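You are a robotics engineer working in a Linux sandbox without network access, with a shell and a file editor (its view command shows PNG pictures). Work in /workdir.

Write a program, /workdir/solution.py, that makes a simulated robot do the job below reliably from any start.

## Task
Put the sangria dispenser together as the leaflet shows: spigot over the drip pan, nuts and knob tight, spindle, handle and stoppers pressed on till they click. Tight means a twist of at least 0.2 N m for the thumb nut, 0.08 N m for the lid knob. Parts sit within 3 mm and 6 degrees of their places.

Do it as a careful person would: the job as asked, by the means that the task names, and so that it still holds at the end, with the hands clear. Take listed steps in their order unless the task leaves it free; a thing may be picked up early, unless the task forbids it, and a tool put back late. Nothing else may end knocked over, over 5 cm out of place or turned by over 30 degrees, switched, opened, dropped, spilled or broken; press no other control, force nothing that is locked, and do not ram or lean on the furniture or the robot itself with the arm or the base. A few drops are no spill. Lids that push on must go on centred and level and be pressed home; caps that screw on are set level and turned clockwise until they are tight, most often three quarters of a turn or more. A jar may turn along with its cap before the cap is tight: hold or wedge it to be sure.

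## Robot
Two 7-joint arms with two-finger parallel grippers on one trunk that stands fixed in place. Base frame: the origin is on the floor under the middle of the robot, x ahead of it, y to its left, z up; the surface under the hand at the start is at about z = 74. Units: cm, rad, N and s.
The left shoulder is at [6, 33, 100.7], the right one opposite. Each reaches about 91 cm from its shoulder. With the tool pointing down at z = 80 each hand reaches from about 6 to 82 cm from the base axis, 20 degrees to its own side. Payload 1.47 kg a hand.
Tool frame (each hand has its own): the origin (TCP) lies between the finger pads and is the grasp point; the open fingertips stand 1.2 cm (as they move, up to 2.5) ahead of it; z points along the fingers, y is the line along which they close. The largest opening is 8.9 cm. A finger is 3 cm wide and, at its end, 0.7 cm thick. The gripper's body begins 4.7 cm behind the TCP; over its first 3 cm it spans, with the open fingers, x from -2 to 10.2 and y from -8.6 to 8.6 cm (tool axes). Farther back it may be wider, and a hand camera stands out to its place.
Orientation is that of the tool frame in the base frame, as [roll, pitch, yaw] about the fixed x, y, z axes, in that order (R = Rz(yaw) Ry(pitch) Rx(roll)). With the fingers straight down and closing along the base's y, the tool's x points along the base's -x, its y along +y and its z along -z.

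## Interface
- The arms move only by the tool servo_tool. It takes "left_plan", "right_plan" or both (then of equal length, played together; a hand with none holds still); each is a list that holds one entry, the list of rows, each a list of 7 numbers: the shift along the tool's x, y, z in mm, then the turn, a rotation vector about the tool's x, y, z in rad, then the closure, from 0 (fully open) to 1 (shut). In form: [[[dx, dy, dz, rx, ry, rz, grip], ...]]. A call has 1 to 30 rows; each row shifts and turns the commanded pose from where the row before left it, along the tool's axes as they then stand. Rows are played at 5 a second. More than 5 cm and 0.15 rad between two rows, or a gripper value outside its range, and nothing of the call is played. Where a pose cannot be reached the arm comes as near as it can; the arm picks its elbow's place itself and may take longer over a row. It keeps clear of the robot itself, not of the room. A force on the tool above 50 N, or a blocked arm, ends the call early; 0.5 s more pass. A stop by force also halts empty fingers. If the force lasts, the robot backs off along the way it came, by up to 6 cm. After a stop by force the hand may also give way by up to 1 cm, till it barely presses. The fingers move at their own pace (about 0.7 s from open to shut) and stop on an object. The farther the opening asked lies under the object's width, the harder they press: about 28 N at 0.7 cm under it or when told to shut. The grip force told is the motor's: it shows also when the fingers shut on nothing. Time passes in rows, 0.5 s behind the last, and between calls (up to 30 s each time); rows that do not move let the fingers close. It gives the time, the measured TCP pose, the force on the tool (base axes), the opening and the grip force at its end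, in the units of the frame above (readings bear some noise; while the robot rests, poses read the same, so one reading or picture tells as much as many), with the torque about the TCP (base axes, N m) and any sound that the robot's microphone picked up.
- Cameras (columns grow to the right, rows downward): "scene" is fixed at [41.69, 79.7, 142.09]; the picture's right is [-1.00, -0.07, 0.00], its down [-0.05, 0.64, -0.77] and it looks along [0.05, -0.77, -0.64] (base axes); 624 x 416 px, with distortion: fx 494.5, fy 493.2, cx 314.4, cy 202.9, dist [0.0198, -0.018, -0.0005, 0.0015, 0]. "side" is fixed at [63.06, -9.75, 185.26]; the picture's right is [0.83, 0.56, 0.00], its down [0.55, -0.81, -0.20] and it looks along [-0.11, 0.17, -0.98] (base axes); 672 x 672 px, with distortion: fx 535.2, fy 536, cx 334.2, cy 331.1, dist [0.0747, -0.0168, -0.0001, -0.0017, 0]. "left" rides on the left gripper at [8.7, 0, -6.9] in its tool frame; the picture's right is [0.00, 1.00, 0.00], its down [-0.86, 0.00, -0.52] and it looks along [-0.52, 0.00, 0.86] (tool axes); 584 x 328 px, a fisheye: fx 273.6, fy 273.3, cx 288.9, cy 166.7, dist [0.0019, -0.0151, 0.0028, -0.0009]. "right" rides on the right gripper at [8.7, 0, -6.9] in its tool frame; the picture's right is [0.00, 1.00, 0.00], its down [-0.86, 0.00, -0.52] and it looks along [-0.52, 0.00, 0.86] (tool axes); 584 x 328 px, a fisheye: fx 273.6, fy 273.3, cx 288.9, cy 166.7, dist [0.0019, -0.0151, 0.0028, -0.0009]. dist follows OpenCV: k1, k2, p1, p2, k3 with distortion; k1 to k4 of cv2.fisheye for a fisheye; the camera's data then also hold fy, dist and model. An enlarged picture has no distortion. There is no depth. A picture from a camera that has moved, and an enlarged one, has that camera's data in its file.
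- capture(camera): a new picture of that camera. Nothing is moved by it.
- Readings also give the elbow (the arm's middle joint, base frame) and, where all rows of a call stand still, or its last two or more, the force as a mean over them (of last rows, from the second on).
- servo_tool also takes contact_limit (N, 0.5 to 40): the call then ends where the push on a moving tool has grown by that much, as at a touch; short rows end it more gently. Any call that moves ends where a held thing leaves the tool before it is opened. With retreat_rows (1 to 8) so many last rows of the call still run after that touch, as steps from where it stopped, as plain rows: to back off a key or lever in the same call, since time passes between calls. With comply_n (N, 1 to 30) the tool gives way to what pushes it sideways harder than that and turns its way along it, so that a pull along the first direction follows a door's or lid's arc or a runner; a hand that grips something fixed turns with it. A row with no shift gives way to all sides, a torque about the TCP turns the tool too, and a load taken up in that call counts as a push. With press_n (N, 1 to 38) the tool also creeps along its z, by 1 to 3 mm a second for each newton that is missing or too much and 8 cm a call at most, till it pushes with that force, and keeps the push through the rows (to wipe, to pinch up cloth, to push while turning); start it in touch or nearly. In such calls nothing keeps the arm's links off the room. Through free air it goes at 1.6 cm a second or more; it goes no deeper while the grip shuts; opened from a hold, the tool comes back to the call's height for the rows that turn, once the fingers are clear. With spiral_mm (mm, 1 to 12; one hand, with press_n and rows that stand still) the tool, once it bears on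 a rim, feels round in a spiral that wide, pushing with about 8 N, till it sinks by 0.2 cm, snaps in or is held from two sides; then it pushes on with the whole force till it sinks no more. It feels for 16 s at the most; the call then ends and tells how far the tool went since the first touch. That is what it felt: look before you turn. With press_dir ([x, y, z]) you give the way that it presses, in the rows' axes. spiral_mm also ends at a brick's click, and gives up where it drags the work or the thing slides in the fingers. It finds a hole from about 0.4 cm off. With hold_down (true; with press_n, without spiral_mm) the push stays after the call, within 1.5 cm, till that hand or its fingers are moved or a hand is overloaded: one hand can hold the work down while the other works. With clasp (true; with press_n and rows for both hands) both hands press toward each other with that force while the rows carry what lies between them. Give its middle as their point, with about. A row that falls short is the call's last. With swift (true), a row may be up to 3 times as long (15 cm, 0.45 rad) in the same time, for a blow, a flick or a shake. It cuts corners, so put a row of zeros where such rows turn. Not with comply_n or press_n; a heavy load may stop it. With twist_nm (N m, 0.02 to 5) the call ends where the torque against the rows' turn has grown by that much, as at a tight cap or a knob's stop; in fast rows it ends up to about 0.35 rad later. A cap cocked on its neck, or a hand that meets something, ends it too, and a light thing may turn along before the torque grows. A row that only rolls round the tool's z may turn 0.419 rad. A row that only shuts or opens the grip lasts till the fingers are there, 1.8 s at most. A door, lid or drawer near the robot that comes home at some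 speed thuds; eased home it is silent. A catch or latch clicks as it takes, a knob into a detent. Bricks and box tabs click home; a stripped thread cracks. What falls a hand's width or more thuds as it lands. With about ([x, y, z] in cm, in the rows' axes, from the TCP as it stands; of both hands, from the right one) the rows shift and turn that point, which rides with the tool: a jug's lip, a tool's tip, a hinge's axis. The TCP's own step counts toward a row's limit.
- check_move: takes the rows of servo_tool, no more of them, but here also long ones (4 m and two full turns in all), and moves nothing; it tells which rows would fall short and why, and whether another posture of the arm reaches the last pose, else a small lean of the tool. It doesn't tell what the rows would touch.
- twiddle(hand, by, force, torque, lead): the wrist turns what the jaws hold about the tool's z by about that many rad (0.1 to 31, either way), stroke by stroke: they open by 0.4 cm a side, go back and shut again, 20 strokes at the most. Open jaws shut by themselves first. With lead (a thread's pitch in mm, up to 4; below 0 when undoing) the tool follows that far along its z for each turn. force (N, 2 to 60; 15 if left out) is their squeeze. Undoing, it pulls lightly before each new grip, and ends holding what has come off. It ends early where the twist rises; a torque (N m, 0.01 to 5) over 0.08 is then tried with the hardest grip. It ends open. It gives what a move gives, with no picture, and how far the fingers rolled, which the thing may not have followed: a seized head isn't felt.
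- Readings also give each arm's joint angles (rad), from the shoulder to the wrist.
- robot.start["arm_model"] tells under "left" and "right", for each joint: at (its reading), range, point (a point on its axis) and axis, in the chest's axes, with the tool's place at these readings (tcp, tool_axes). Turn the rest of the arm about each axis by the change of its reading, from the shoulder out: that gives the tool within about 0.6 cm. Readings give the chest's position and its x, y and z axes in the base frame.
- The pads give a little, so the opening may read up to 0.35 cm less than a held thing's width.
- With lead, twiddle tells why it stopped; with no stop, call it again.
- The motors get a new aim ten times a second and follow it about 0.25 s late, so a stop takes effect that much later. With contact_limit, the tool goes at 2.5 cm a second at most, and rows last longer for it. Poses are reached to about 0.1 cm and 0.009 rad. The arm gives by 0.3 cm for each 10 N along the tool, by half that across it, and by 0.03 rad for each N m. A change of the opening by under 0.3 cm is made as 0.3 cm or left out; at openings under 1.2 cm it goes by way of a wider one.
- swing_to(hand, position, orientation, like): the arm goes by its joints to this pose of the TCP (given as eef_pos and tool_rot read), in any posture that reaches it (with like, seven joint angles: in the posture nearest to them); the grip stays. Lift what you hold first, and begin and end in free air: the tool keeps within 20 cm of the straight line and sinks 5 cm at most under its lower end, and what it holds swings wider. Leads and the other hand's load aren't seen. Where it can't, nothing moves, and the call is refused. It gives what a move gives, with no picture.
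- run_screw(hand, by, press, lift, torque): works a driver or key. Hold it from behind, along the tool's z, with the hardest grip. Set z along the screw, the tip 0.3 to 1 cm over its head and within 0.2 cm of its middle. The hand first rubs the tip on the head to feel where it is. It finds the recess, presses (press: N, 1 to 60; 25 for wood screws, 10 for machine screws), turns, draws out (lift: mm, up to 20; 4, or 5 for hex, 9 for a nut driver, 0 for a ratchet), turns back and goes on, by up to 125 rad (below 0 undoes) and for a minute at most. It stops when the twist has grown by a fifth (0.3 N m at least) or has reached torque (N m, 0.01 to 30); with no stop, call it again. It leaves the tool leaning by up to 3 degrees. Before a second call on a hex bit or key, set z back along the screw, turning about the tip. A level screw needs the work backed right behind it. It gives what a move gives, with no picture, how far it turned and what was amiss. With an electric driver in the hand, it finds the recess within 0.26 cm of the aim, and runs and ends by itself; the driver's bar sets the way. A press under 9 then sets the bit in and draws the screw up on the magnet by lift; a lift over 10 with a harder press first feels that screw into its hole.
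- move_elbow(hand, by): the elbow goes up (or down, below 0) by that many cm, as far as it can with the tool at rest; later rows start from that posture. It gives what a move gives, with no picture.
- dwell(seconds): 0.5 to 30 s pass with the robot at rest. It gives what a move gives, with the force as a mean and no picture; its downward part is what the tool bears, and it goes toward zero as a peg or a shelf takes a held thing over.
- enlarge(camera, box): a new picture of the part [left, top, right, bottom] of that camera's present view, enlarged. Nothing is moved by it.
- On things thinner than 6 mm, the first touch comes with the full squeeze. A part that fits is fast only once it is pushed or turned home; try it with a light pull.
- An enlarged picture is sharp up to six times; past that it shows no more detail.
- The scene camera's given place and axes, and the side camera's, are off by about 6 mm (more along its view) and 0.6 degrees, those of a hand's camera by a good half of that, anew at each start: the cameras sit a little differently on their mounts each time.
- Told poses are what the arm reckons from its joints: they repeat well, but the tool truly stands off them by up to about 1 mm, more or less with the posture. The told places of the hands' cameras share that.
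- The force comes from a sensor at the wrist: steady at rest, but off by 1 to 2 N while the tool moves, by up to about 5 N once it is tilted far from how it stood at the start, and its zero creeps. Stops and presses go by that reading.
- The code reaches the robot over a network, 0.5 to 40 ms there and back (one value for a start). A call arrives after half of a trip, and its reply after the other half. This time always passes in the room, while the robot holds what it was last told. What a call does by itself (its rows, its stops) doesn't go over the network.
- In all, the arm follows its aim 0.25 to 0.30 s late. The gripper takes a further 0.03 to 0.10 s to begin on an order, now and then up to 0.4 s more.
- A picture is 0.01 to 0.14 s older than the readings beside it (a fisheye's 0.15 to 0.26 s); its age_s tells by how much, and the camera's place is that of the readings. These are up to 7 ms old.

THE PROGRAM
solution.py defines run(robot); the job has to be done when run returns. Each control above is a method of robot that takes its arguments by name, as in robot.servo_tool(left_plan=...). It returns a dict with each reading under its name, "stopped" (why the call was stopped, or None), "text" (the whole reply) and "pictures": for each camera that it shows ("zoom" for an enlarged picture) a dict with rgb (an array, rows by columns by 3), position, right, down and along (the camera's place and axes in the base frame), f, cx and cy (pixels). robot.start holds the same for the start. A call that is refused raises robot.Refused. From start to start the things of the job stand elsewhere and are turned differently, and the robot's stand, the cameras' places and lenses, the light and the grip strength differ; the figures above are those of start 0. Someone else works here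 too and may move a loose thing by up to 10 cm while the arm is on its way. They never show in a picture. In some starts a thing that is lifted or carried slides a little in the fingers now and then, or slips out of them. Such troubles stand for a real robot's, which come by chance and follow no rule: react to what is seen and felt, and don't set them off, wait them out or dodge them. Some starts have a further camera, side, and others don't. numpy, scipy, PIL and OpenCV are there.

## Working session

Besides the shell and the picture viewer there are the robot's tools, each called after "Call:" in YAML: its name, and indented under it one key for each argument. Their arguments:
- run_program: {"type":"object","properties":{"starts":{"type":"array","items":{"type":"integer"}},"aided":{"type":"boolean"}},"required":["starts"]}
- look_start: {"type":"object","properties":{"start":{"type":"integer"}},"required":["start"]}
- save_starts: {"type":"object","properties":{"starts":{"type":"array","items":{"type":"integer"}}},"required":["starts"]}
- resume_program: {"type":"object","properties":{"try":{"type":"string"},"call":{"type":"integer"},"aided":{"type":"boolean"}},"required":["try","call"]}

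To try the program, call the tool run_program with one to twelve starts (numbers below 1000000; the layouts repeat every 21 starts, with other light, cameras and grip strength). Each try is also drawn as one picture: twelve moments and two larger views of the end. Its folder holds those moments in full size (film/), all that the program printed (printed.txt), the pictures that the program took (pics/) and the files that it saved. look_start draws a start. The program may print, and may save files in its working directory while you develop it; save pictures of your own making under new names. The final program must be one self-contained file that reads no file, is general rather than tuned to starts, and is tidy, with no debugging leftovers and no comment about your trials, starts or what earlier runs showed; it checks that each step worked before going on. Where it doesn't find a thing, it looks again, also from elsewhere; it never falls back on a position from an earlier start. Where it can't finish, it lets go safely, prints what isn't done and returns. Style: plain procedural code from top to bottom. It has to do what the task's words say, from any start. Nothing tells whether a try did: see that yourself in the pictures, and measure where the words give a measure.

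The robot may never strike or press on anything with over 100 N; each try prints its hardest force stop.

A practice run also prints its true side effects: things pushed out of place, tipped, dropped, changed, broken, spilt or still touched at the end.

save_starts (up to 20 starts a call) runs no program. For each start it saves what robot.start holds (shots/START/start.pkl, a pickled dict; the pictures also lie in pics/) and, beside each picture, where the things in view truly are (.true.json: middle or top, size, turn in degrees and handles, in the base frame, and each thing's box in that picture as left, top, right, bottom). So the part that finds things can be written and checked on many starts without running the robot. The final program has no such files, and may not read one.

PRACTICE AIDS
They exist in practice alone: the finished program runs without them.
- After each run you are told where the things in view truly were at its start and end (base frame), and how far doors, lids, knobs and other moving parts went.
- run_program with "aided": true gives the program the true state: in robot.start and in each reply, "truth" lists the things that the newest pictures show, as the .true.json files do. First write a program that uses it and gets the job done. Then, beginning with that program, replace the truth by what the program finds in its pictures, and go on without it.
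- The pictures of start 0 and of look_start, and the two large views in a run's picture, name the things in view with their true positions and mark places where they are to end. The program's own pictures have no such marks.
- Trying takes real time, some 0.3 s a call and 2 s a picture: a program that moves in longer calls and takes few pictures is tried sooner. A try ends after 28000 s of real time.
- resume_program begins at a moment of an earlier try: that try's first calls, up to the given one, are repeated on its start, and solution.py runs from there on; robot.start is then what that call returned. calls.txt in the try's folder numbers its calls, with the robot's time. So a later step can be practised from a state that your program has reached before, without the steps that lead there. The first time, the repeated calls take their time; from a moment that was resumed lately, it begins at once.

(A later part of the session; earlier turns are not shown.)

```bash
cd /workdir; cat src/d_vision.py src/e_hand.py
```

```text
# ---------------------------------------------------------------- fitting parts to pictures

def make_view(hand, picture):
    axes = Rotation.from_matrix(np.array([picture[k] for k in ("right", "down", "along")]).T).as_matrix()
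    told = frame(picture["position"])
    told[:3, :3] = axes
    rgb = cv2.GaussianBlur(np.asarray(picture["rgb"], np.float32), (0, 0), 0.8)
    return dict(hand=hand, told=told, rgb=rgb, log=np.log(rgb + 25), f=picture["f"],
                centre=np.array([picture["cx"], picture["cy"]]), blinds=[])


def camera(view):
    mount = state[view["hand"]]["mount"]
    return view["told"] @ frame(mount[:3], mount[3:])


def project(view, points):
    local = apply(inverse(camera(view)), points)
    return local[..., :2] / np.maximum(local[..., 2:], 1e-3) * view["f"] + view["centre"]


def sample(image, pixels):
    pixels = np.asarray(pixels, np.float32)
    return cv2.remap(image, pixels[..., 0], pixels[..., 1], cv2.INTER_LINEAR, borderMode=cv2.BORDER_REPLICATE)


def in_picture(view, pixels, border=4):
    return ((pixels > border) & (pixels < np.array(view["rgb"].shape[1::-1]) - 1 - border)).all(-1)


def in_sight(points, eye, solids):
    """Which points no solid hides from the eye."""
    far = np.linalg.norm(eye - points, axis=1)[:, None]
    steps = np.clip(np.hstack([0 * far + np.linspace(0.35, 5, 32) ** 2, far - np.arange(8, 15, 0.6)]), 0.12, far - 1)
    rays = points[:, None] + unit(eye - points)[:, None] * steps[..., None]
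    return distance(rays, solids, 0.1).min(1) > -0.015


def shown_edges(parts, view, others):
    """The edge points of some parts that a view can show, and their directions."""
    eye = camera(view)[:3, 3]
    points, ways = [], []
    for part in parts:
        spacing = 5 * np.linalg.norm(eye - part["pose"][:3, 3]) / view["f"]
        own = edges(part["kind"], apply(inverse(part["pose"]), eye), spacing)
        points.append(apply(part["pose"], own[0]))
        ways.append(own[1] @ part["pose"][:3, :3].T)
    points, ways = np.vstack(points), np.vstack(ways)
    seen = in_picture(view, project(view, points))
    seen[seen] = in_sight(points[seen], eye, solids_of(parts + others, ["solids"]) + view["blinds"])
    return points[seen], ways[seen]


def edge_normals(view, points, ways):
    """Where edge points lie in a view, and the directions across their edges."""
    pixels = project(view, points)
    return pixels, unit(project(view, points + 0.01 * ways) - pixels)[:, ::-1] * [-1, 1]


def edge_profiles(view, pixels, normals, reach):
    """Searches across each edge point: the strength of the edges met, by half pixels, and their exact places."""
    steps = np.arange(-2 * reach - 3, 2 * reach + 4) / 2
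    line = pixels[:, None] + steps[:, None] * normals[:, None]
    shade = sum(sample(view["log"], line + k * normals[:, None, ::-1] * [-1, 1]) for k in (-2, 0, 2)) / 3
    slope = np.linalg.norm(shade[:, 4:] - shade[:, :-4], axis=2) / 2
    before, here, after = slope[:, :-2], slope[:, 1:-1], slope[:, 2:]
    strength = ((here >= before) & (here > after)) * here ** 2 / (here ** 2 + 0.02 ** 2)
    place = steps[3:-3] + 0.25 * np.clip((before - after) / np.minimum(before - 2 * here + after, -1e-6), -1, 1)
    return strength * in_picture(view, line[:, 3:-3], 2), place


def edge_slopes(view, points, normals, pivot):
    """How many pixels edge points move across their edges with a shift and a turn in the pivot's axes."""
    eye = camera(view)
    local = apply(inverse(eye), points)
    pull = np.column_stack([normals, -(normals * local[:, :2]).sum(1) / local[:, 2]]) * view["f"] / local[:, 2:]
    pull = pull @ eye[:3, :3].T @ pivot[:3, :3]
    return np.hstack([pull, np.cross(apply(inverse(pivot), points), pull)])


def fit(parts, views, others, spread, pivot=None):
    """Moves some parts as one till their edges meet those in the views.

    Gives the first one's pose and the share of the edges that do. spread tells how far the parts may be off,
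    as a shift and a turn in the pivot's axes.
    """
    pose = parts[0]["pose"]
    pivot = frame(pose[:3, 3]) if pivot is None else pivot
    spread = np.asarray(spread) + 1e-6
    total = np.zeros(6)
    random = np.random.default_rng(0)
    for number, scatter in enumerate((1.5, 0.7, 0.3, 0.1, 0, 0, 0)):
        if number % 2 == 0:
            moved = [new_part(part["kind"], pose @ inverse(parts[0]["pose"]) @ part["pose"]) for part in parts]
            shown = [(view, *shown_edges(moved, view, others)) for view in views]
            shown = [entry for entry in shown if len(entry[1])]
            if sum(len(entry[1]) for entry in shown) < 15:
                return pose, 0.0
        since = pose @ inverse(moved[0]["pose"])
        placed = [(view, apply(since, points), ways @ since[:3, :3].T) for view, points, ways in shown]
        placed = [(view, points, *edge_normals(view, points, ways)) for view, points, ways in placed]
        slopes = np.vstack([edge_slopes(view, points, normals, pivot) for view, points, _, normals in placed])
        trials = random.uniform(-scatter, scatter, (1200 if scatter else 1, 6)) * spread
        trials[0] = 0
        moves = trials @ slopes.T
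        reach = int(np.clip(np.percentile(np.abs(moves[:50]), 99), 3, 70))
        profiles = [edge_profiles(view, pixels, normals, reach) for view, _, pixels, normals in placed]
        strength, place = (np.vstack([profile[i] for profile in profiles]) for i in (0, 1))
        rows = np.arange(len(strength))
        if scatter:
            blur = max(2.0, reach / 5)
            merit = ndimage.gaussian_filter1d(ndimage.maximum_filter1d(strength, int(blur) * 2 + 1), blur / 2)
            merit = merit[rows, np.clip(np.rint(2 * (moves + reach)).astype(int), 0, 4 * reach)].mean(1)
            step = trials[np.argmax(merit - 0.005 * (((total + trials) / spread) ** 2).sum(1))]
        else:
            best = np.argmax(strength * np.exp(-0.5 * (place / 2.5) ** 2), axis=1)
            weight, miss, step = strength[rows, best], place[rows, best], np.zeros(6)
            for _ in range(6):
                trust = weight / (1 + ((miss - slopes @ step) / 1.5) ** 2) ** 2
                step = np.linalg.solve(slopes.T @ (slopes * trust[:, None]) + np.diag(4 / spread ** 2),
                                       slopes.T @ (trust * miss) - 4 * total / spread ** 2)
        total += step
        pose = pivot @ frame(step[:3], step[3:]) @ inverse(pivot) @ pose
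        pivot = pivot @ frame(step[:3])
    return pose, float(np.mean(weight * np.exp(-0.5 * ((miss - slopes @ step) / 1.2) ** 2)))


def calibrate(hand, base, views):
    """Fits the mount of a hand's camera so that its views of the base agree. Gives how far each is off."""
    prior = np.diag(np.array([1, 1, 0.1, 0.001, 0.001, 1, 0.4, 0.4, 0.5, 0.007, 0.007, 0.007]) ** -2.0)
    for spread in ([0.5, 0.5, 0.5, 0.004, 0.004, 0.015], [0.2, 0.2, 0.2, 0.005, 0.005, 0.008]):
        pivot, blocks = frame(base["pose"][:3, 3]), []
        for view in views:
            pose, quality = fit([base], [view], [], spread)
            points, ways = shown_edges([base], view, [])
            if quality > 0.45 and len(points) > 150:
                pixels, normals = edge_normals(view, points, ways)
                fitted = project(view, apply(pose @ inverse(base["pose"]), points))
                block = np.column_stack([edge_slopes(view, points, normals, pivot),
                                         -edge_slopes(view, points, normals, camera(view)),
                                         ((fitted - pixels) * normals).sum(1)])
                blocks.append(block * np.linalg.norm((view["told"] - pivot)[:3, 3]) / view["f"] / len(points) ** 0.5)
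        if len(blocks) < 2:
            return np.ones(1)
        total = np.r_[0, 0, base["pose"][2, 3] - TABLE, rotvec(base["pose"] @ inverse(level(base["pose"]))), state[hand]["mount"]]
        misses = np.zeros(len(blocks))
        for _ in range(4):
            rows = np.vstack([block / np.hypot(0.02, miss / 3) for block, miss in zip(blocks, misses)])
            step = np.linalg.solve(rows[:, :12].T @ rows[:, :12] + prior, rows[:, :12].T @ rows[:, 12] - prior @ total)
            misses = np.array([np.linalg.norm(block @ np.r_[step, -1]) for block in blocks])
        base["pose"] = pivot @ frame(step[:3], step[3:6]) @ inverse(pivot) @ base["pose"]
        state[hand]["mount"] = (total + step)[6:]
    return misses


# ---------------------------------------------------------------- finding parts on the table

def silhouette(view, solids):
    """Which pixels of a view some solids cover."""
    mask = np.zeros(view["rgb"].shape[:2], np.uint8)
    for pose, shape in solids:
        points = apply(pose, np.vstack(rims(shape)))
        points = np.linspace(points, np.roll(points, 1, 0), 8).reshape(-1, 3)
        points = points[apply(inverse(camera(view)), points)[:, 2] > 2]
        if len(points) > 2:
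            corners = np.clip(project(view, points), -30000, 30000).astype(np.int32)
            cv2.fillConvexPoly(mask, cv2.convexHull(corners), 1)
    return mask


def ramp(value, low, high):
    return np.clip((value - low) / (high - low), 0, 1)


def colour_map(view, colour):
    """How well each pixel has a colour, judged against the table's own in that view."""
    top = silhouette(view, solids_of(state["table"], ["marks"])) > silhouette(view, view["blinds"])
    pixels, darker = (view["rgb"][top][::7], 50) if top.sum() > 1000 else (view["rgb"].reshape(-1, 3)[::7], 85)
    white = np.median(pixels[pixels.sum(1) >= np.percentile(pixels.sum(1), darker)], axis=0)
    red, green, blue = np.moveaxis(np.log((view["rgb"] + 6) / (white + 6)), -1, 0)
    warm, yellow, light = red - green, green - blue, (red + green + blue) / 3
    plain = ramp(np.hypot(warm, yellow), 0.4, 0.2)
    return np.float32({
        "wood": lambda: ramp(warm, 0.2, 0.35) * ramp(yellow - 0.3 * warm, -0.05, 0.1) * ramp(yellow - warm, 0.5, 0.25),
        "brass": lambda: np.maximum(ramp(yellow - np.maximum(warm, 0), 0.1, 0.35), 0.8 * ramp(light, 0.1, 0.3)),
        "red": lambda: ramp(warm, 0.3, 0.5) * ramp(yellow - 0.3 * warm, 0.05, -0.1),
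        "blue": lambda: ramp(blue - red, 0.4, 0.7),
        "black": lambda: plain * ramp(light, -0.55, -0.9),
        "grey": lambda: plain * ramp(light, -0.25, -0.45),
        "steel": lambda: plain,
        "pale": lambda: 2 * ramp(np.hypot(warm, yellow), 0.2, 0.1) * ramp(light, -0.6, -0.35) - 0.6,
    }[colour]())


def plan_view(views, height, grid, colour):
    """The views' mean edge directions and colour on a level plane, where no known part hides it."""
    coarse = grid.shape[1::-1]
    if grid[1, 0, 0] - grid[0, 0, 0] > 0.2:
        grid = cv2.resize(grid, None, fx=2, fy=2)
    total = np.zeros((*grid.shape[:2], 3), np.float32)
    count = np.zeros(grid.shape[:2], np.float32)
    for view in views:
        pixels = project(view, np.dstack([grid, np.full(grid.shape[:2], TABLE + height)]))
        free = in_picture(view, pixels) * (1 - sample(view["known"], pixels))
        shade = sample(view["log"], pixels)
        dx, dy = cv2.Sobel(shade, -1, 0, 1) / 8, cv2.Sobel(shade, -1, 1, 0) / 8
        xx, yy, xy = (cv2.transform(product, np.ones((1, 3))) for product in (dx * dx, dy * dy, dx * dy))
        energy = xx + yy + 0.03 ** 2
        tint = sample(view["tint"], pixels) if colour else 0 * xx
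        total += np.dstack([(xx - yy) / energy, 2 * xy / energy, tint]) * free[..., None]
        count += free
    return cv2.resize(total / (count[..., None] + 0.2), coarse, interpolation=cv2.INTER_AREA)


def candidates(kind, rest, views, area, count):
    """The likeliest places of a part that rests in a given way, best first, within an area (x0, x1, y0, y1)."""
    shape = KINDS[kind]
    points, ways = edges(kind, apply(inverse(rest), [0, 0.01, 1000]), 0.1)
    points, ways = apply(rest, points), ways @ rest[:3, :3].T
    solids = solids_of([new_part(kind, rest)], ["solids"])
    keep = in_sight(points, np.array([0, 0, 1000]), solids) & (np.abs(ways[:, 2]) < 0.95)
    keep &= (points[:, 2] > 0.5) | (points[:, 2].max() < 0.5)
    points, ways = points[keep], ways[keep]
    size = np.hypot(points[:, 0], points[:, 1]).max()
    pitch = 0.15 if size < 8 else 0.3 if size < 40 else 0.6
    half = int(size / pitch) + 6
    grid = np.dstack(np.meshgrid(np.arange(area[0] - size, area[1] + size, pitch),
                                 np.arange(area[2] - size, area[3] + size, pitch), indexing="ij"))
    for view in views:
        view["tint"] = shape["colour"] and colour_map(view, shape["colour"])
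    layer = np.rint(points[:, 2] / 1.5)
    layers = [k for k in np.unique(layer) if np.mean(layer == k) > 0.025]
    maps = {k: plan_view(views, np.median(points[layer == k, 2]), grid, shape["colour"]) for k in layers}
    main = max(layers, key=lambda k: np.sum(layer == k))
    cells = np.dstack(np.meshgrid(*[np.arange(-half, half + 1) * pitch] * 2, indexing="ij"))
    cells = np.dstack([cells, np.full(cells.shape[:2], np.median(points[layer == main, 2]) - 0.15)])
    inside = np.float32(distance(cells, solids or solids_of([new_part(kind, rest)], ["marks"])) < 0)
    span = 2 * np.pi / (shape["fold"] or 1) if shape["fold"] or abs(rest[2, 2]) < 0.9 else 1e-3
    yaws = np.arange(0, shape.get("sway", span / 2), min(0.2, 3.5 * pitch / size))
    yaws = np.r_[yaws, -yaws[1:]]
    scores = []
    for yaw in yaws:
        cell = np.rint(apply(spin(yaw), points)[:, :2] / pitch).astype(int) + half
        twice = 2 * (np.arctan2(ways[:, 1], ways[:, 0]) + yaw)
        score = 0
        for k in layers:
            for channel, value in enumerate((-np.cos(twice), -np.sin(twice))):
                kernel = np.zeros_like(inside)
                np.add.at(kernel, tuple(cell[layer == k].T), value[layer == k] / len(points))
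                score = score + cv2.filter2D(maps[k][..., channel], -1, kernel, borderType=cv2.BORDER_CONSTANT)
        if shape["colour"]:
            kernel = cv2.warpAffine(inside, cv2.getRotationMatrix2D((half, half), np.degrees(yaw), 1), inside.shape)
            score = np.maximum(score, 0) * cv2.filter2D(maps[main][..., 2], -1, kernel / kernel.sum())
        scores.append(score)
    scores = np.array(scores) * ((grid >= area[0::2]) & (grid <= area[1::2])).all(2)
    found = []
    while len(found) < count and scores.max() > 0.05:
        k, i, j = np.unravel_index(scores.argmax(), scores.shape)
        found.append((scores[k, i, j], frame((*grid[i, j], TABLE), (0, 0, yaws[k])) @ rest))
        near, alike = int(1.2 / pitch), np.abs(wrap((yaws - yaws[k]) * 2 * np.pi / span)) < 0.7
        scores[alike, max(i - near, 0):i + near, max(j - near, 0):j + near] = 0
    return found


def paint_known(views, parts):
    """Marks in each view what the fingers and the known parts cover, and the table's edge."""
    solids = solids_of(parts, ["solids"])
    solids += [(part["pose"], disc(0, 2, 5.5)) for part in parts if part["kind"] == "jar"]
    for view in views:
        edge = cv2.morphologyEx(silhouette(view, solids_of(state["table"], ["marks"])), cv2.MORPH_GRADIENT, np.ones((7, 7)))
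        view["known"] = np.float32(cv2.dilate(silhouette(view, solids + view["blinds"]) | edge, np.ones((5, 5))))


def overlaps(part, others):
    """Whether a part would stand inside another one."""
    points = np.vstack([apply(pose, (np.vstack(rims(shape))[::4] + [shape[0], shape[1], (shape[2] + shape[3]) / 2]) / 2)
                        for pose, shape in solids_of([part])])
    filled = [(pose, [*shape[:7], 0, 0]) for pose, shape in solids_of(others)]
    return distance(points, filled).min() < 0


def loose_spread(kind, pose, reach):
    """How a part that lies on the table may be off: in x and y, and in its yaw unless it is round."""
    turn = 0 if KINDS[kind]["fold"] == 0 and abs(pose[2, 2]) > 0.9 else reach / np.ptp(
        edges(kind, np.array([0, 99.0, 0]), 1)[0], axis=0).max()
    return np.array([reach, reach, 0, 0, 0, turn])


def search(kind, views, others, area, rests=None):
    """The best matches of a kind of part in some views, best first, as (merit, pose, share of edges seen)."""
    paint_known(views, others)
    found = []
    for rest in rests or KINDS[kind].get("rests", [STANDING])[:1]:
        likely = candidates(kind, rest, views, area, 10 if abs(rest[2, 2]) < 0.3 else 5)
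        for score, pose in likely:
            if found and score < 0.5 * likely[0][0]:
                break
            pose, quality = fit([new_part(kind, pose)], views, others, loose_spread(kind, pose, 0.4))
            if kind == "table" or not overlaps(new_part(kind, pose), others):
                found.append((np.sqrt(score * quality), pose, quality))
    return sorted(found, key=lambda match: -match[0])


# ---------------------------------------------------------------- the robot's shape

CAMERA = frame((8.72, 0, -6.91), (0, -0.543, 0)) @ spin(np.pi / 2)


def tip(width):
    """How far the fingertips stand ahead of the TCP at an opening."""
    return np.sqrt(5.5 ** 2 - (width / 2 - 0.9) ** 2) - 3.0


def finger_solids(tool, width):
    end = tip(width)
    return [(tool, shape) for side in (-1, 1) for shape in (
        slab(end - 3.9, end + 0.05, 1.6, 0.4, y=side * (width / 2 + 0.42)),
        slab(end - 7, end - 0.8, 1.1, 0.8, y=side * (width / 2 + 0.85)),
        slab(end - 9, end - 3.8, 1.2, 2.0, y=side * (width / 2 + 2.2)))]


def finger_balls(width):
    """Balls (x, y, z, radius) that fill the fingers, in the tool's frame."""
    y, z = width / 2, tip(width)
    one = [(x, y + 0.35, z - 0.35, 0.35) for x in (-1.15, -0.4, 0.4, 1.15)]
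    one += [(x, y + out, z, 0) for x in (-1.5, 1.5) for out in (0, 0.7)]
    one += [(x, y + 0.65, z - back, 0.65) for x in (-0.85, 0.85) for back in (1.4, 2.4, 3.4)]
    return np.vstack([one, np.multiply(one, [1, -1, 1, 1])])


def body_balls(width):
    """Balls that fill the knuckles, the gripper's body and its camera."""
    y, z = width / 2, tip(width)
    one = [(x, y + 0.8, z - 4.4, 0.7) for x in (-0.7, 0.7)]
    one += list(np.linspace((0, y + 1.3, z - 4.7, 0.75), (0, 4.6 + 0.35 * width, -4.3 - 0.029 * width ** 2, 1.0), 4))
    one += [(x, side, -5.4, 0.8) for x in (-1.3, 2.1) for side in (1.5, 4.2)]
    one += [(0.4, 3.2, -7.6, 2.5), (0, 1.8, -11, 3.5), (-4.7, 0.9, -8.8, 1.1)]
    middle = [(0.4, 0, -7.2, 2.6), (0, 0, -15, 4.3), (0, 0, -19.5, 4.8), (0, 0, -24.7, 5.5), (-4, 0, -10.8, 2.2),
              (9.4, 0, -8.1, 2.5), (6.5, 0, -10.2, 1.6), (4.2, 0, -11.8, 1.6)]
    return np.vstack([one, np.multiply(one, [1, -1, 1, 1]), middle])


def placed_balls(poses, balls):
    centres = apply(poses, balls[:, :3])
    return np.concatenate([centres, np.broadcast_to(balls[:, 3:], (*centres.shape[:-1], 1))], -1)


def arm_balls(hand, joints):
    """Balls around the forearm and the elbow, in the base frame, wide enough for the elbow's own sway."""
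    arm = state[hand]
    back = unit(arm["axes"][4] * ((arm["points"][3] - arm["points"][4]) @ arm["axes"][4]))
    balls = [(*(arm["points"][4] + length * back), 6.5 + length / 12) for length in (0, 7, 14, 21, 28)]
    return placed_balls(links(hand, joints)[0][..., 3, :, :], np.array(balls + [(*arm["points"][3], 10)]))


def shoulder_balls(hand, joints):
    """Balls around an arm's column and upper arm."""
    shoulder, elbow = state[hand]["points"][0], arm_balls(hand, joints)[-1, :3]
    return at_height(np.vstack([np.linspace(shoulder - 20 * UP, shoulder, 3), np.linspace(shoulder, elbow, 4)]), 11)


def part_points(parts):
    """Points all over some parts, in the base frame."""
    points = []
    for pose, shape in solids_of(parts):
        low, high = rims(shape)
        for share in np.linspace(0, 1, 2 + int((shape[3] - shape[2]) / 2.5)):
            loop = low + share * (high - low)
            points.append(apply(pose, along(np.vstack([loop, loop[:1]]), min(2, shape[4] + 0.3))[0]))
    return np.vstack(points)


def gap(balls, solids, within=3.0):
    """For each set of balls, how far it keeps from the solids, up to within."""
    if not balls.size:
        return np.zeros(balls.shape[:-2])
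    reach = within + balls[..., 3].max()
    return np.minimum((distance(balls[..., :3], solids, reach) - balls[..., 3]).min(-1), within)


def gap_between(balls, others):
    """For each set of balls, how far it keeps from other balls."""
    apart = cdist(balls[..., :3].reshape(-1, 3), others[:, :3]) - others[:, 3]
    return (apart.min(1).reshape(balls.shape[:-1]) - balls[..., 3]).min(-1)
```

```bash
cd /workdir; cat src/f_move.py src/g_survey.py
```

```text
# ---------------------------------------------------------------- moving and looking

def call(name, **arguments):
    """Makes a call and keeps its readings. A held part goes along with its hand."""
    reply = getattr(state["robot"], name)(**arguments)
    state["read"].update(reply, pictures=reply.get("pictures", {}))
    state["heard"] += reply["text"].count("heard: snap") + reply["text"].count("heard: click")
    trace(name, arguments, reply)  # DEV
    for hand in HANDS:
        held = state[hand]["held"]
        if held:
            move_part(held["part"], tool_pose(hand) @ held["pose"])
            if reading(hand, "width") < max(0.5 * held["width"], held["width"] - 0.8):
                state[hand]["held"], held["part"]["lost"] = None, True
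                raise Trouble(f"the {held['part']['kind']} slipped out of the fingers")
    return reply


def reading(hand, name):
    return np.array(state["read"][f"{hand}_{name}"], float)


def tool_pose(hand):
    return frame(reading(hand, "eef_pos"), Rotation.from_euler("xyz", reading(hand, "tool_rot")).as_rotvec())


def other(hand):
    return HANDS[hand == "left"]


def family(part):
    """A part and all that is mounted on it."""
    return [part] + [member for child in state["parts"] if child["on"] is part for member in family(child)]


def without(parts, left_out):
    return [part for part in parts if not any(part is one for one in left_out)]


def move_part(part, pose):
    change = pose @ inverse(part["pose"])
    for member in family(part):
        member["pose"] = change @ member["pose"]


def carried(hand):
    return family(state[hand]["held"]["part"]) if state[hand]["held"] else []


def known_parts(*left_out):
    return without([part for part in state["parts"] if not part["lost"]], left_out)


def obstacles(*left_out):
    return state["room"] + solids_of(known_parts(*left_out))


def robot_balls(hand, joints, width):
    tools = links(hand, joints)[1]
    return np.concatenate([placed_balls(tools, np.vstack([finger_balls(width), body_balls(width)])),
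                           arm_balls(hand, joints)], -2)


def whole_arm(hand, joints):
    """Balls around all of an arm and the trunk, as the other arm has to keep clear of them."""
    trunk = [(0, 0, z, 8) for z in range(90, 150, 10)]
    return np.vstack([robot_balls(hand, joints, reading(hand, "width")) + [0, 0, 0, 1], shoulder_balls(hand, joints), trunk])


def load_balls(hand):
    """Points on what a hand carries, in the tool's frame."""
    points = apply(inverse(tool_pose(hand)), part_points(carried(hand))) if carried(hand) else np.zeros((0, 3))
    return at_height(points, 0)


def clearance(hand, joints, other_arm):
    """How far an arm and its load keep from everything else, in each of many postures."""
    balls = np.concatenate([robot_balls(hand, joints, reading(hand, "width")),
                            placed_balls(links(hand, joints)[1], load_balls(hand))], 1)
    return np.minimum(gap(balls, obstacles(*carried(hand))), gap_between(balls, other_arm))


def swing(hand, goal):
    """Goes straight to a posture, in as many swings as keep the tool near their chords."""
    start = reading(hand, "joint angles")
    ends = links(hand, np.linspace(start, goal, 3))[1][:, :3, 3]
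    sag = ends[:, 2].min() < ends[::2, 2].min() - 3
    for joints in np.linspace(start, goal, 2 + int(sag or np.linalg.norm(ends[1] - ends[::2].mean(0)) > 14))[1:]:
        tool = links(hand, joints)[1]
        try:
            reply = call("swing_to", hand=hand, position=tool[:3, 3].tolist(), like=joints.tolist(),
                         orientation=Rotation.from_matrix(tool[:3, :3]).as_euler("xyz").tolist())
        except state["robot"].Refused:
            log("swing refused", hand, start, joints)  # DEV
            move(hand, *links(hand, np.linspace(reading(hand, "joint angles"), joints, 12))[1][1:])
            continue
        if reply["stopped"]:
            raise Trouble(f"a swing was stopped: {reply['stopped']}")


def route(hand, goal):
    """The quickest clear way to a posture: straight, or by raised postures. None if there is none."""
    start = reading(hand, "joint angles")
    other_arm = whole_arm(other(hand), reading(other(hand), "joint angles"))
    raising = np.array([0, -1, 0, 0, 0, 1, 0])
    stops = [start, goal] + [end + by * raising for end in (start, goal) for by in (0.1, 0.25, 0.5)]
    stops += [np.r_[end[0], state[hand]["home"][1:6], end[6]] for end in (start, goal)]
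    room = clearance(hand, np.array(stops), other_arm)
    ways = [[0, *a, *b, 1] for a in ([], [2], [3], [4], [8]) for b in ([], [5], [6], [7], [9])]
    ways.sort(key=lambda way: sum(0.7 + np.abs(stops[a] - stops[b]).max() for a, b in zip(way, way[1:])))
    margins = {}

    def margin(a, b):
        """The share of the wanted clearance that a swing keeps. Near its ends less is wanted."""
        if (a, b) not in margins:
            steps = np.linspace(stops[a], stops[b], 3 + int(np.abs(stops[a] - stops[b]).max() / 0.025))
            tools = links(hand, steps)[1][:, :3, 3]
            wanted, allowed = np.full(len(steps), 2.5), np.zeros(len(steps))
            for end in {a, b} & {0, 1}:
                apart = np.linalg.norm(tools - links(hand, stops[end])[1][:3, 3], axis=1)
                wanted = np.minimum(wanted, np.clip(room[end] - 0.2, 0.05, 1.5) + 0.15 * apart)
                allowed = np.minimum(allowed, room[end] - 0.3 + 0.15 * apart)
            margins[a, b] = ((clearance(hand, steps, other_arm) - allowed) / wanted).min()
        return margins[a, b]

    for share in (1, 0.6, 0.3):
        for way in ways:
            if all(margin(a, b) > share for a, b in zip(way, way[1:])):
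                return [stops[i] for i in way[1:]]
    return None


def travel(hand, goal, alone=True):
    """Takes an arm through free air to a posture, the other arm out of its way first."""
    if alone:
        park(other(hand))
    if np.abs(goal - reading(hand, "joint angles")).max() < 0.01:
        return
    stops = route(hand, goal)
    if stops is None:
        raise Trouble(f"the {hand} arm has no clear way")
    for joints in stops:
        swing(hand, joints)


def park(hand):
    if np.linalg.norm((tool_pose(hand) - links(hand, state[hand]["home"])[1])[:3, 3]) > 2:
        travel(hand, state[hand]["home"], alone=False)


def play(hand, rows, **options):
    """Plays rows on one hand. Only a stop that the options ask for is no trouble."""
    for first in range(0, len(rows), 30):
        plan = [[*map(float, row), state[hand]["grip"]] for row in rows[first:first + 30]]
        reply = call("servo_tool", **{hand + "_plan": [plan]}, **options)
        if reply["stopped"] and not options:
            raise Trouble(f"a move was stopped: {reply['stopped']}")
        if reply["stopped"]:
            break
    return reply


def move(hand, *poses, step=4.0, turn=0.14, **options):
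    """Takes the tool through some poses on straight lines. Tells whether a touch or a twist ended it."""
    rows, last = [], tool_pose(hand)
    for pose in poses:
        change = inverse(last) @ pose
        shift, swivel = change[:3, 3], rotvec(change)
        count = int(max(np.linalg.norm(shift) / step, np.linalg.norm(swivel) / turn)) + 1
        rows += [np.r_[10 * shift @ frame(turn=swivel * i / count)[:3, :3], swivel] / count for i in range(count)]
        last = pose
    stopped = play(hand, rows, **options)["stopped"]
    if not stopped and not options and np.linalg.norm((tool_pose(hand) - last)[:3, 3]) > 1:
        raise Trouble(f"the {hand} arm fell short")
    return bool(stopped)


def centre(hand, point, target):
    """Shifts the tool, without turning it, till a point of its frame is at a target."""
    for _ in range(3):
        miss = target - apply(tool_pose(hand), point)
        if np.linalg.norm(miss * [1, 1, 0.5]) < 0.05:
            break
        move(hand, shifted(tool_pose(hand), miss))


def set_opening(hand, width):
    state[hand]["grip"] = float(np.clip(1 - width / OPEN, 0, 1))
    call("servo_tool", **{hand + "_plan": [[[0, 0, 0, 0, 0, 0, state[hand]["grip"]]]]})


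def snap(hand, box):
    view = make_view(hand, call("enlarge", camera=hand, box=[int(edge) for edge in box])["pictures"]["zoom"])
    view["blinds"] = finger_solids(tool_pose(hand), reading(hand, "width"))
    return view


def look(hand, point, radius):
    """An enlarged view of what lies around a point, from where the hand is."""
    if "zoom" not in state["read"].get("pictures", ()):
        call("dwell", seconds=0.5)
    lens = state[hand]["lens"]
    local = apply(inverse(tool_pose(hand) @ CAMERA), point)
    pixel = [lens["cx"], lens["cy"]] + lens["f"] * np.arccos(unit(local)[2]) * unit(local[:2])
    half = int(np.clip(lens["f"] * np.arctan(radius / np.linalg.norm(local)), 50, 150))
    pixel = np.clip(np.rint(pixel), half, np.array(lens["rgb"].shape[1::-1]) - half)
    return snap(hand, np.r_[pixel - half, pixel + half])


def viewpoints(hand, point, far, seen):
    """Postures that have a point in clear sight from so far away, best first, with their costs and tool poses."""
    leans = np.repeat([-0.1, 0.2, 0.45, 0.7, 0.95, 1.2], 16)
    tools = np.array([pointing(i * np.pi / 8, lean) for i, lean in enumerate(leans)])
    sight = (tools @ CAMERA @ frame(turn=(0.2, 0, 0)))[:, :3, 2]
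    tools = shifted(tools, point - far * sight - (tools @ CAMERA)[:, :3, 3])
    joints, room = solve(hand, tools)
    solids = solids_of(known_parts(*seen, *carried(hand)))
    rays = point - sight[:, None] * np.linspace(3, far, 30)[:, None]
    cost = np.arccos(-sight[:, 2]) + 0.08 * np.abs(joints - reading(hand, "joint angles")).max(1)
    cost += 2 * (1 - distance(rays, solids, 2.0).min(1) / 2)
    fits = (room > 0.1) & (clearance(hand, joints, whole_arm(other(hand), state[other(hand)]["home"])) > 2.5)
    return [(cost[i], hand, joints[i], tools[i]) for i in np.argsort(cost) if fits[i]]


def look_around(point, radius, count, hands=HANDS, seen=(), unlike=()):
    """Views of a place from several sides."""
    far = np.clip(18 + 2 * radius, 24, 45)
    options = [option for hand in hands for option in viewpoints(hand, point, far, seen)]
    views = []
    for _ in range(min(count, len(options))):
        taken = [unit(camera(view)[:3, 3] - point) for view in [*unlike, *views]]
        costs = [cost + sum(3 * max(0, 0.6 - np.linalg.norm(unit((tool @ CAMERA)[:3, 3] - point) - way)) for way in taken)
                 + 0.5 * (bool(views) and hand != views[-1]["hand"]) for cost, hand, _, tool in options]
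        _, hand, joints, _ = options.pop(int(np.argmin(costs)))
        travel(hand, joints)
        views.append(look(hand, point, radius))
    return views


# ---------------------------------------------------------------- knowing where things are

LOOSE = ["shelf", "lid", "basket", "leg", "leg", "leg", "leg", "blue stopper", "red stopper", "ice tube", "pan",
         "nut", "nut", "nut", "nut", "knob", "grate", "handle", "jar", "spindle"]


def named(kind):
    return [part for part in state["parts"] if part["kind"] == kind]


def extent(part):
    """The middle of a part and the radius of a ball around it."""
    points = part_points([part])
    middle = (points.min(0) + points.max(0)) / 2
    return middle, np.linalg.norm(points - middle, axis=1).max()


def table_area(point=None, reach=0.0):
    """The table's top, or its part around a point, as (x0, x1, y0, y1)."""
    middle = state["table"][0]["pose"][:2, 3]
    low, high = middle - [32.3, 41.4], middle + [27, 41.4]
    if point is not None:
        low, high = np.clip(point[:2] - reach, low, high - 1), np.clip(point[:2] + reach, low + 1, high)
    return np.array([low[0], high[0], low[1], high[1]])


def overview():
    """Views of the whole table, from high above it."""
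    views = []
    for x, lean in ((46, 0.1), (55, 0.6)):
        for hand, y in zip(HANDS, (22, -22)):
            travel(hand, solve(hand, shifted(pointing(0, lean), [x, y, 118]))[0][0], alone=False)
            call("dwell", seconds=0.5)
            views += [snap(hand, [left, 0, left + 250, 250]) for left in (55, 275)]
    return views


def find_fixture(kind, views, area):
    found = search(kind, views, state["parts"], area)
    if not found:
        raise Trouble(f"the {kind} is not to be seen")
    return new_part(kind, found[0][1])


def survey():
    """Finds the table and the base, fits the cameras' mounts on the base, then finds the loose parts."""
    floor = (np.eye(4), slab(0, TABLE, 300, 300))
    state.update(parts=[], table=[], reserved=[], room=[floor, (np.eye(4), slab(TABLE, TABLE + 17, 300, 300))])
    views = overview()
    state["table"] = [find_fixture("table", views, np.array([40, 85, -25, 25]))]
    table = state["table"][0]["pose"]
    for kind in ("leaflet", "base"):
        state["parts"].append(find_fixture(kind, views, table_area()))
    base = named("base")[0]
    poses = []
    for hand in HANDS:
        views += look_around(base["pose"][:3, 3] + 3 * UP, 12, 4, [hand], [base])
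        fitted = dict(base)
        if np.median(calibrate(hand, fitted, [view for view in views if view["hand"] == hand])) > 0.15:
            raise Trouble(f"the {hand} camera's views of the base do not agree")
        poses.append(fitted["pose"])
        log("calib", hand, fitted["pose"][:3, 3], yaw_of(fitted["pose"]), state[hand]["mount"])  # DEV
    base["pose"] = frame((*np.mean(poses, axis=0)[:2, 3], TABLE), (0, 0, yaw_of(sum(poses))))
    doubtful = []
    for kind in LOOSE:
        found = search(kind, views, known_parts(), table_area())
        part = new_part(kind, found[0][1] if found else np.eye(4))
        part["lost"] = not found or found[0][0] < 0.2
        log("found", kind, [(np.round(f[1][:2, 3], 1).tolist(), round(float(f[0]), 2), round(f[2], 2)) for f in found[:3]])  # DEV
        state["parts"].append(part)
        if part["lost"] or found[0][0] < 0.45 or abs(part["pose"][2, 2]) < 0.9:
            doubtful.append(part)
    state["room"] = [floor, (table, slab(0, 150, 20, 300, x=53))]
    state["room"] += [(table, slab(0, high, 33, 50, y=side * far)) for side in (-1, 1) for high, far in ((3.5, 97), (10, 103))]
    state["views"] = views  # DEV
    for part in doubtful:
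        locate(part, views)


def confirm(part, pose, rests):
    """Looks closely at a likely place of a part, and notes the part's pose if it is there."""
    others = known_parts(*family(part))
    middle, radius = extent(new_part(part["kind"], pose))
    state["parts"].append(new_part(part["kind"], pose))
    try:
        views = look_around(middle, radius + 2.5, 2, seen=state["parts"][-1:])
    finally:
        state["parts"].pop()
    found = search(part["kind"], views, others, table_area(middle, 4), rests) if views else []
    log("confirm", part["kind"], pose[:2, 3], len(views), [(np.round(f[1][:2, 3], 1).tolist(), np.round(f[1][:2, 2], 1).tolist(), round(float(f[0]), 2), round(f[2], 2)) for f in found[:3]])  # DEV
    if found and found[0][0] > 0.27 and found[0][2] > 0.38:
        move_part(part, found[0][1])
        part["lost"] = False
    return not part["lost"]


def locate(part, views=None):
    """Finds a loose part: in the views at hand or around its last place, then anywhere on the table."""
    kind, last = part["kind"], extent(part)[0]
    part["lost"] = True
    rests = KINDS[kind].get("rests", [STANDING])
    tried = []
    for attempt in range(3):
        area = table_area()
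        if attempt == 0 and views:
            shown, ways = views, rests[:1]
        elif attempt == 0:
            shown, ways, area = look_around(np.r_[last[:2], TABLE + 2], 16, 2), rests, table_area(last, 16)
        elif attempt == 1:
            shown, ways = overview(), rests
        else:
            shown = [view for x in np.linspace(*area[:2], 5)[1::2] for y in np.linspace(*area[2:], 7)[1::2]
                     for view in look_around(np.array([x, y, TABLE]), 20, 1)]
        for _, pose, _ in search(kind, shown, known_parts(*family(part)), area, ways)[:3] if shown else []:
            if all(np.linalg.norm(pose[:3, 3] - place) > 3 for place in tried):
                if confirm(part, pose, ways):
                    return
                tried.append(pose[:3, 3])
    raise Trouble(f"the {kind} is not to be found")
```

```bash
cd /workdir; cat src/h_plan.py
```

```text
# ---------------------------------------------------------------- planning grasps

def grip(low, width, lean, x=0.0, y=0.0, headings=(0,), spare=2.0, cost=0.0):
    """Where fingers take an upright part: how low their tips go, how far the tool may lean, how much wider they come."""
    return [dict(at=(x, y, low), heading=heading, width=width, lean=lean, spare=spare, cost=cost) for heading in headings]


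ACROSS = (np.pi / 2, -np.pi / 2)
GRIPS = {
    "base": grip(1.35, 1.3, 0.2, x=11.6, headings=ACROSS),
    "leg": grip(6.2, 2.6, 1.1),
    "shelf": grip(0.25, 3.05, 0.3, x=6.95, headings=ACROSS),
    "nut": grip(0.35, 2.75, 0.9),
    "grate": grip(0.85, 4.8, 0.1, headings=ACROSS[:1]) + grip(0.25, 4.8, 0.9, headings=ACROSS[:1])
    + grip(0.25, 4.8, 1.1, y=-2.8, headings=ACROSS[:1], cost=1),
    "pan": grip(0.3, 5.6, 0.9, headings=ACROSS[:1]),
    "pan with grate": grip(0.3, 5.6, 0.7, headings=ACROSS[:1])
    + grip(1.0, 3.85, 0.25, y=3.29, headings=(0, np.pi), spare=0.9),
    "jar": [one for a in np.arange(16) * np.pi / 8
            for one in grip(12.6, 0.6, 0.4, 5.9 * np.cos(a), 5.9 * np.sin(a), a + np.array(ACROSS), spare=2.4)],
    "spindle": grip(1.85, 2.4, 0.3),
    "handle": grip(1.7, 1.95, 0.6),
    "ice tube": grip(10.95, 4.4, 0.7) + grip(8.5, 4.4, 1.2),
    "basket": grip(10.95, 4.4, 0.7) + grip(8.5, 4.4, 1.2),
    "blue stopper": grip(0.95, 4.4, 0.9),
    "red stopper": grip(0.95, 4.4, 0.9),
    "knob": grip(1.5, 3.15, 0.9),
    "lid": grip(1.95, 0.8, 1.0),
    "lid with knob": grip(3.3, 3.15, 0.9),
}
BACK = 8.0  # how far from a grasp the tool stops to look, and withdraws to


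def fingertips(point, heading, lean, width, corner):
    """The tool's pose with its fingertips at a point, which lies so far along their edge."""
    return frame(point) @ pointing(heading, lean) @ frame((-corner, 0, -tip(width)))


def reaching(low, heading, lean, width):
    """The tool's pose with the lowest corner of its fingertips as deep as a point, and near it."""
    corner = -np.clip(3 * lean, -1, 1)
    return fingertips(low + UP * (1.5 - abs(corner)) * abs(np.sin(lean)), heading, lean, width, corner)


def grasps(part):
    """The ways to take a part as it lies, each with the tool's pose in the part's frame."""
    name = " with ".join(member["kind"] for member in family(part))
    found = []
    for one in GRIPS[name]:
        if part["pose"][2, 2] > 0.9:
            leans = [lean for lean in (0, 0.08, 0.16, 0.25, 0.35, 0.45, 0.6, 0.75, 0.9, 1.0, 1.1, 1.2) if lean <= one["lean"]]
            for lean in sorted({*leans, *np.negative(leans)}):
                pose = reaching(np.array(one["at"]), one["heading"], lean, one["width"])
                found.append(dict(one, pose=pose, cost=one["cost"] + abs(lean) * (1 + 0.3 * (lean < 0))))
            continue
        height = apply(part["pose"], one["at"])[2] - TABLE
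        for tilt in np.arange(-0.9, 1.1, 0.15):
            for side in (1, -1):
                lean = side * (np.arccos(part["pose"][2, 2]) - tilt)
                corner = side * np.sign(tilt) * np.clip(1.5 - (height - 0.25) / max(abs(np.sin(tilt)), 0.01), 0, 1.2)
                pose = fingertips(one["at"], one["heading"], lean, one["width"], corner)
                found.append(dict(one, pose=pose, cost=0.5 * (tilt ** 2 + lean ** 2)))
    return found


def symmetries(part, pose):
    """The turns about a part's axis that leave it the same. On its side, those that keep the jaws level."""
    count = KINDS[part["kind"]]["fold"] or 24
    if abs(pose[2, 2]) < 0.9:
        return np.array([spin(np.arctan2(pose[2, 1], pose[2, 0]) + angle) for angle in (0, np.pi)])
    return np.array([spin(2 * np.pi * i / count) for i in range(count)])


def rate(hand, ways, width, solids, own=(), other_arm=None):
    """The cost of each of many ways (rows of tool poses), and the posture in which it begins.

    The fingers have to keep clear of the solids, and the rest of the arm of those of own as well.
    """
    cost, first = np.full(len(ways), np.inf), np.zeros((len(ways), 7))
    wrists = apply(ways, [0, 0, -24.7]) - state[hand]["points"][0]
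    index = np.flatnonzero((np.linalg.norm(wrists, axis=-1).max(1) < 72.5) & (ways[..., 2, 2].max(1) < -0.3))
    if other_arm is None:
        other_arm = whole_arm(other(hand), state[other(hand)]["home"])
    fingers = placed_balls(ways[index], finger_balls(width))
    fingers = gap(fingers, solids[1:]).min(1) * ((fingers[..., 2] - fingers[..., 3]).min((1, 2)) > TABLE + 0.12)
    index, fingers = index[fingers > 0.08], fingers[fingers > 0.08]
    body = placed_balls(ways[index], body_balls(width))
    body = np.minimum(gap(body, solids), np.minimum(gap(body, own) + 1, gap_between(body, other_arm))).min(1)
    index, extra = index[body > 0.2], (0.15 / (fingers + 0.1) + 0.3 / (np.abs(body) + 0.1))[body > 0.2]
    joints, least = None, np.ones(len(index))
    for k in range(ways.shape[1]):
        joints, room = solve(hand, ways[index, k], joints)
        arm = arm_balls(hand, joints)
        fits = (room > 0.08) & (np.abs(joints[:, 6]) < 2.85)
        fits &= np.minimum(gap(arm, solids), gap_between(arm, other_arm)) > 0
        if k == 0:
            first[index] = joints
        index, extra, joints, least = index[fits], extra[fits], joints[fits], np.minimum(least, room)[fits]
    cost[index] = extra + 0.06 / least + 0.04 * np.abs(first[index, 6])
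    return cost, first


def rate_grasps(hand, options, ways_of, spare, solids, own_of):
    """For each grasp, the best of its ways: (cost, index, first posture)."""
    best = [None] * len(options)
    for width in {one["width"] + spare(one) for one in options}:
        chosen = [i for i, one in enumerate(options) if one["width"] + spare(one) == width]
        ways = np.array([ways_of(options[i]) for i in chosen])
        cost, joints = rate(hand, ways.reshape(-1, *ways.shape[2:]), min(width, OPEN), solids, own_of)
        for i, costs, postures in zip(chosen, cost.reshape(len(chosen), -1), joints.reshape(len(chosen), -1, 7)):
            best[i] = costs.min(), costs.argmin(), postures[costs.argmin()]
    return best


def backed(tools, by):
    return tools @ frame((0, 0, -by))


def picks(hand, part, options):
    """For each grasp, the best way to take a part off the table with it."""
    turns = part["pose"] @ symmetries(part, part["pose"])

    def ways_of(one):
        tools = turns @ one["pose"]
        return np.stack([backed(tools, by) for by in (BACK, 4, 2, 0)] + [shifted(tools, 4 * UP)], 1)

    return rate_grasps(hand, options, ways_of, lambda one: one["spare"], obstacles(*family(part)), solids_of([part]))


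def goal_pose(goal):
    return goal["on"]["pose"] @ goal["at"] if goal["on"] else goal["at"]


def way_down(hand, goal, tilt, heights):
    """A part's poses at some heights above a goal. High up, its top may be tilted toward the shoulder."""
    seat = goal_pose(goal)
    axis = np.cross(UP, unit((state[hand]["points"][0] - seat[:3, 3]) * [1, 1, 0]))
    return np.array([frame(seat[:3, 3] + height * UP, axis * tilt * np.clip((height - 4) / 12, 0, 1))
                     @ shifted(seat, -seat[:3, 3]) for height in heights])


def places(hand, part, options, goal, tilt=0.0):
    """For each grasp, the best way to put a part in its place with it."""
    down = way_down(hand, goal, tilt, np.linspace(goal["lift"], goal["short"], 2 + int(goal["lift"] / 2.5)))
    turns = symmetries(part, down[-1])
    sweep = [down[-1] @ spin(-angle) for angle in (0.5, 1.0, 1.5, 2.0) if goal["twist"]]

    def ways_of(one):
        tools = np.array([*down, *sweep]) @ (turns @ one["pose"])[:, None]
        tools = np.concatenate([tools, *[backed(tools[:, -1:], by) for by in (2, 4, BACK)]], 1)
        return shifted(tools, 1000 * UP * (-tools[:, -1:, 2, 2:3] < np.cos(goal["lean"] + 0.03)))

    return rate_grasps(hand, options, ways_of, lambda one: 0.8, obstacles(*family(part)), [])


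def cheapest(jobs):
    return min((job for job in jobs if job and np.isfinite(job["cost"])), key=lambda job: job["cost"], default=None)


def placing(hand, part, options, goal):
    """For each grasp, the best way to put a part in its place with it."""
    ways = [[dict(cost=cost + tilt, tilt=tilt, above=joints, turn=symmetries(part, goal_pose(goal))[turn])
             for cost, turn, joints in places(hand, part, options, goal, tilt)]
            for tilt in ((0.0, 0.2, 0.4) if goal["lift"] > 15 else (0.0,))]
    return [min(tilted, key=lambda way: way["cost"]) for tilted in zip(*ways)]


def plan(part, goal=None):
    """The best way to take a part and put it in its place in one go, or None. With no goal, just to take it."""
    options, jobs = grasps(part), []
    for hand in HANDS:
        useful = [(one, pick) for one, pick in zip(options, picks(hand, part, options)) if np.isfinite(pick[0])]
        ways = placing(hand, part, [one for one, _ in useful], goal) if goal else [dict(cost=0, turn=np.eye(4))] * len(useful)
        for (one, (cost, turn, joints)), way in zip(useful, ways):
            turn = symmetries(part, part["pose"])[turn]
            jobs.append(dict(one | way, part=part, goal=goal, hand=hand, joints=joints, pose=turn @ one["pose"],
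                             turn=way["turn"] @ inverse(turn), cost=cost + one["cost"] + way["cost"]))
    return cheapest(jobs)


def new_goal(kind, on, at, entry=0.0, lift=None, short=0.0, lean=1.2, force=5.0, twist=0.0, turns=0.0, click=0.0):
    """A place for a kind of part, on another part or on the table.

    The part comes down from lift above its place, first meets the other one at entry, and is let down to within
    short of it with force. The tool leans by lean at the most. From there the part is screwed till the twist
    is reached, or pressed with up to click N.
    """
    return dict(kind=kind, on=on, at=at, entry=entry, lift=lift or entry + 2.3, short=short, lean=lean, force=force,
                twist=twist, turns=turns, click=click, part=None, done=False)


def free_spots(radius, solids):
    """Places on the table with room for a part and the fingers, the handiest first."""
    x0, x1, y0, y1 = table_area()
    grid = np.dstack(np.meshgrid(np.arange(x0 + radius + 2.5, x1, 2.0), np.arange(y0 + radius + 2.5, y1 - radius - 2.5, 2.0)))
    grid = at_height(grid.reshape(-1, 2), TABLE + 1)
    room = np.min([distance(grid + z * UP, solids, 30.0) + z / 3 for z in (0, 3, 12)], axis=0) - radius
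    reach = np.array([np.linalg.norm((grid - state[hand]["points"][0])[:, :2], axis=1) for hand in HANDS])
    cost = 6 / np.clip(room, 0.1, 8) + np.maximum(reach.max(0) - 60, 0) / 15 + np.abs(reach.min(0) - 42).clip(8) / 10
    spots = []
    for i in np.argsort(cost):
        if room[i] > 1.5 and reach[:, i].min() < 72 and all(np.linalg.norm(grid[i, :2] - spot) > 6 for spot in spots):
            spots.append(grid[i, :2])
    return spots[:14]


def table_goals(part):
    """Ways to set a part down on the table, the handiest first."""
    shape, area = KINDS[part["kind"]], table_area()
    solids = [(pose, [*solid[:7], 0, 0]) for pose, solid in obstacles(*family(part))[1:] + state["reserved"]]
    points = apply(inverse(part["pose"]), part_points([part]))
    spots = free_spots(max(np.ptp(points[:, :2], axis=0).min() / 2, 2.0), solids)
    rests = shape.get("rests", [STANDING])
    for rest in [rests[0]] + [rest for rest in rests[1:] if abs(rest[2, 2]) < 0.9 and part["pose"][2, 2] < 0.9]:
        span = 2 * np.pi / (shape["fold"] or 1) if shape["fold"] or abs(rest[2, 2]) < 0.9 else 0.1
        for pose in [frame((*spot, TABLE), (0, 0, yaw)) @ rest for spot in spots for yaw in np.arange(0, span, np.pi / 4)]:
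            placed = apply(pose, points)
            inside = (placed[:, :2] > area[0::2] + 1).all() and (placed[:, :2] < area[1::2] - 1).all()
            if inside and distance(placed, solids).min() > 1.2:
                yield new_goal(part["kind"], None, pose, lift=3.0)


def plan_move_aside(part, then):
    """A way to set a part down on the table at a place from which then finds a good plan, or None."""
    pose, found = part["pose"], []
    for goal in table_goals(part):
        move_part(part, goal["at"])
        onward = then()
        move_part(part, pose)
        first = onward and plan(part, goal)
        if first:
            found.append(dict(first, cost=first["cost"] + 2 * onward["cost"]))
        if len(found) == 5:
            break
    return cheapest(found)
```

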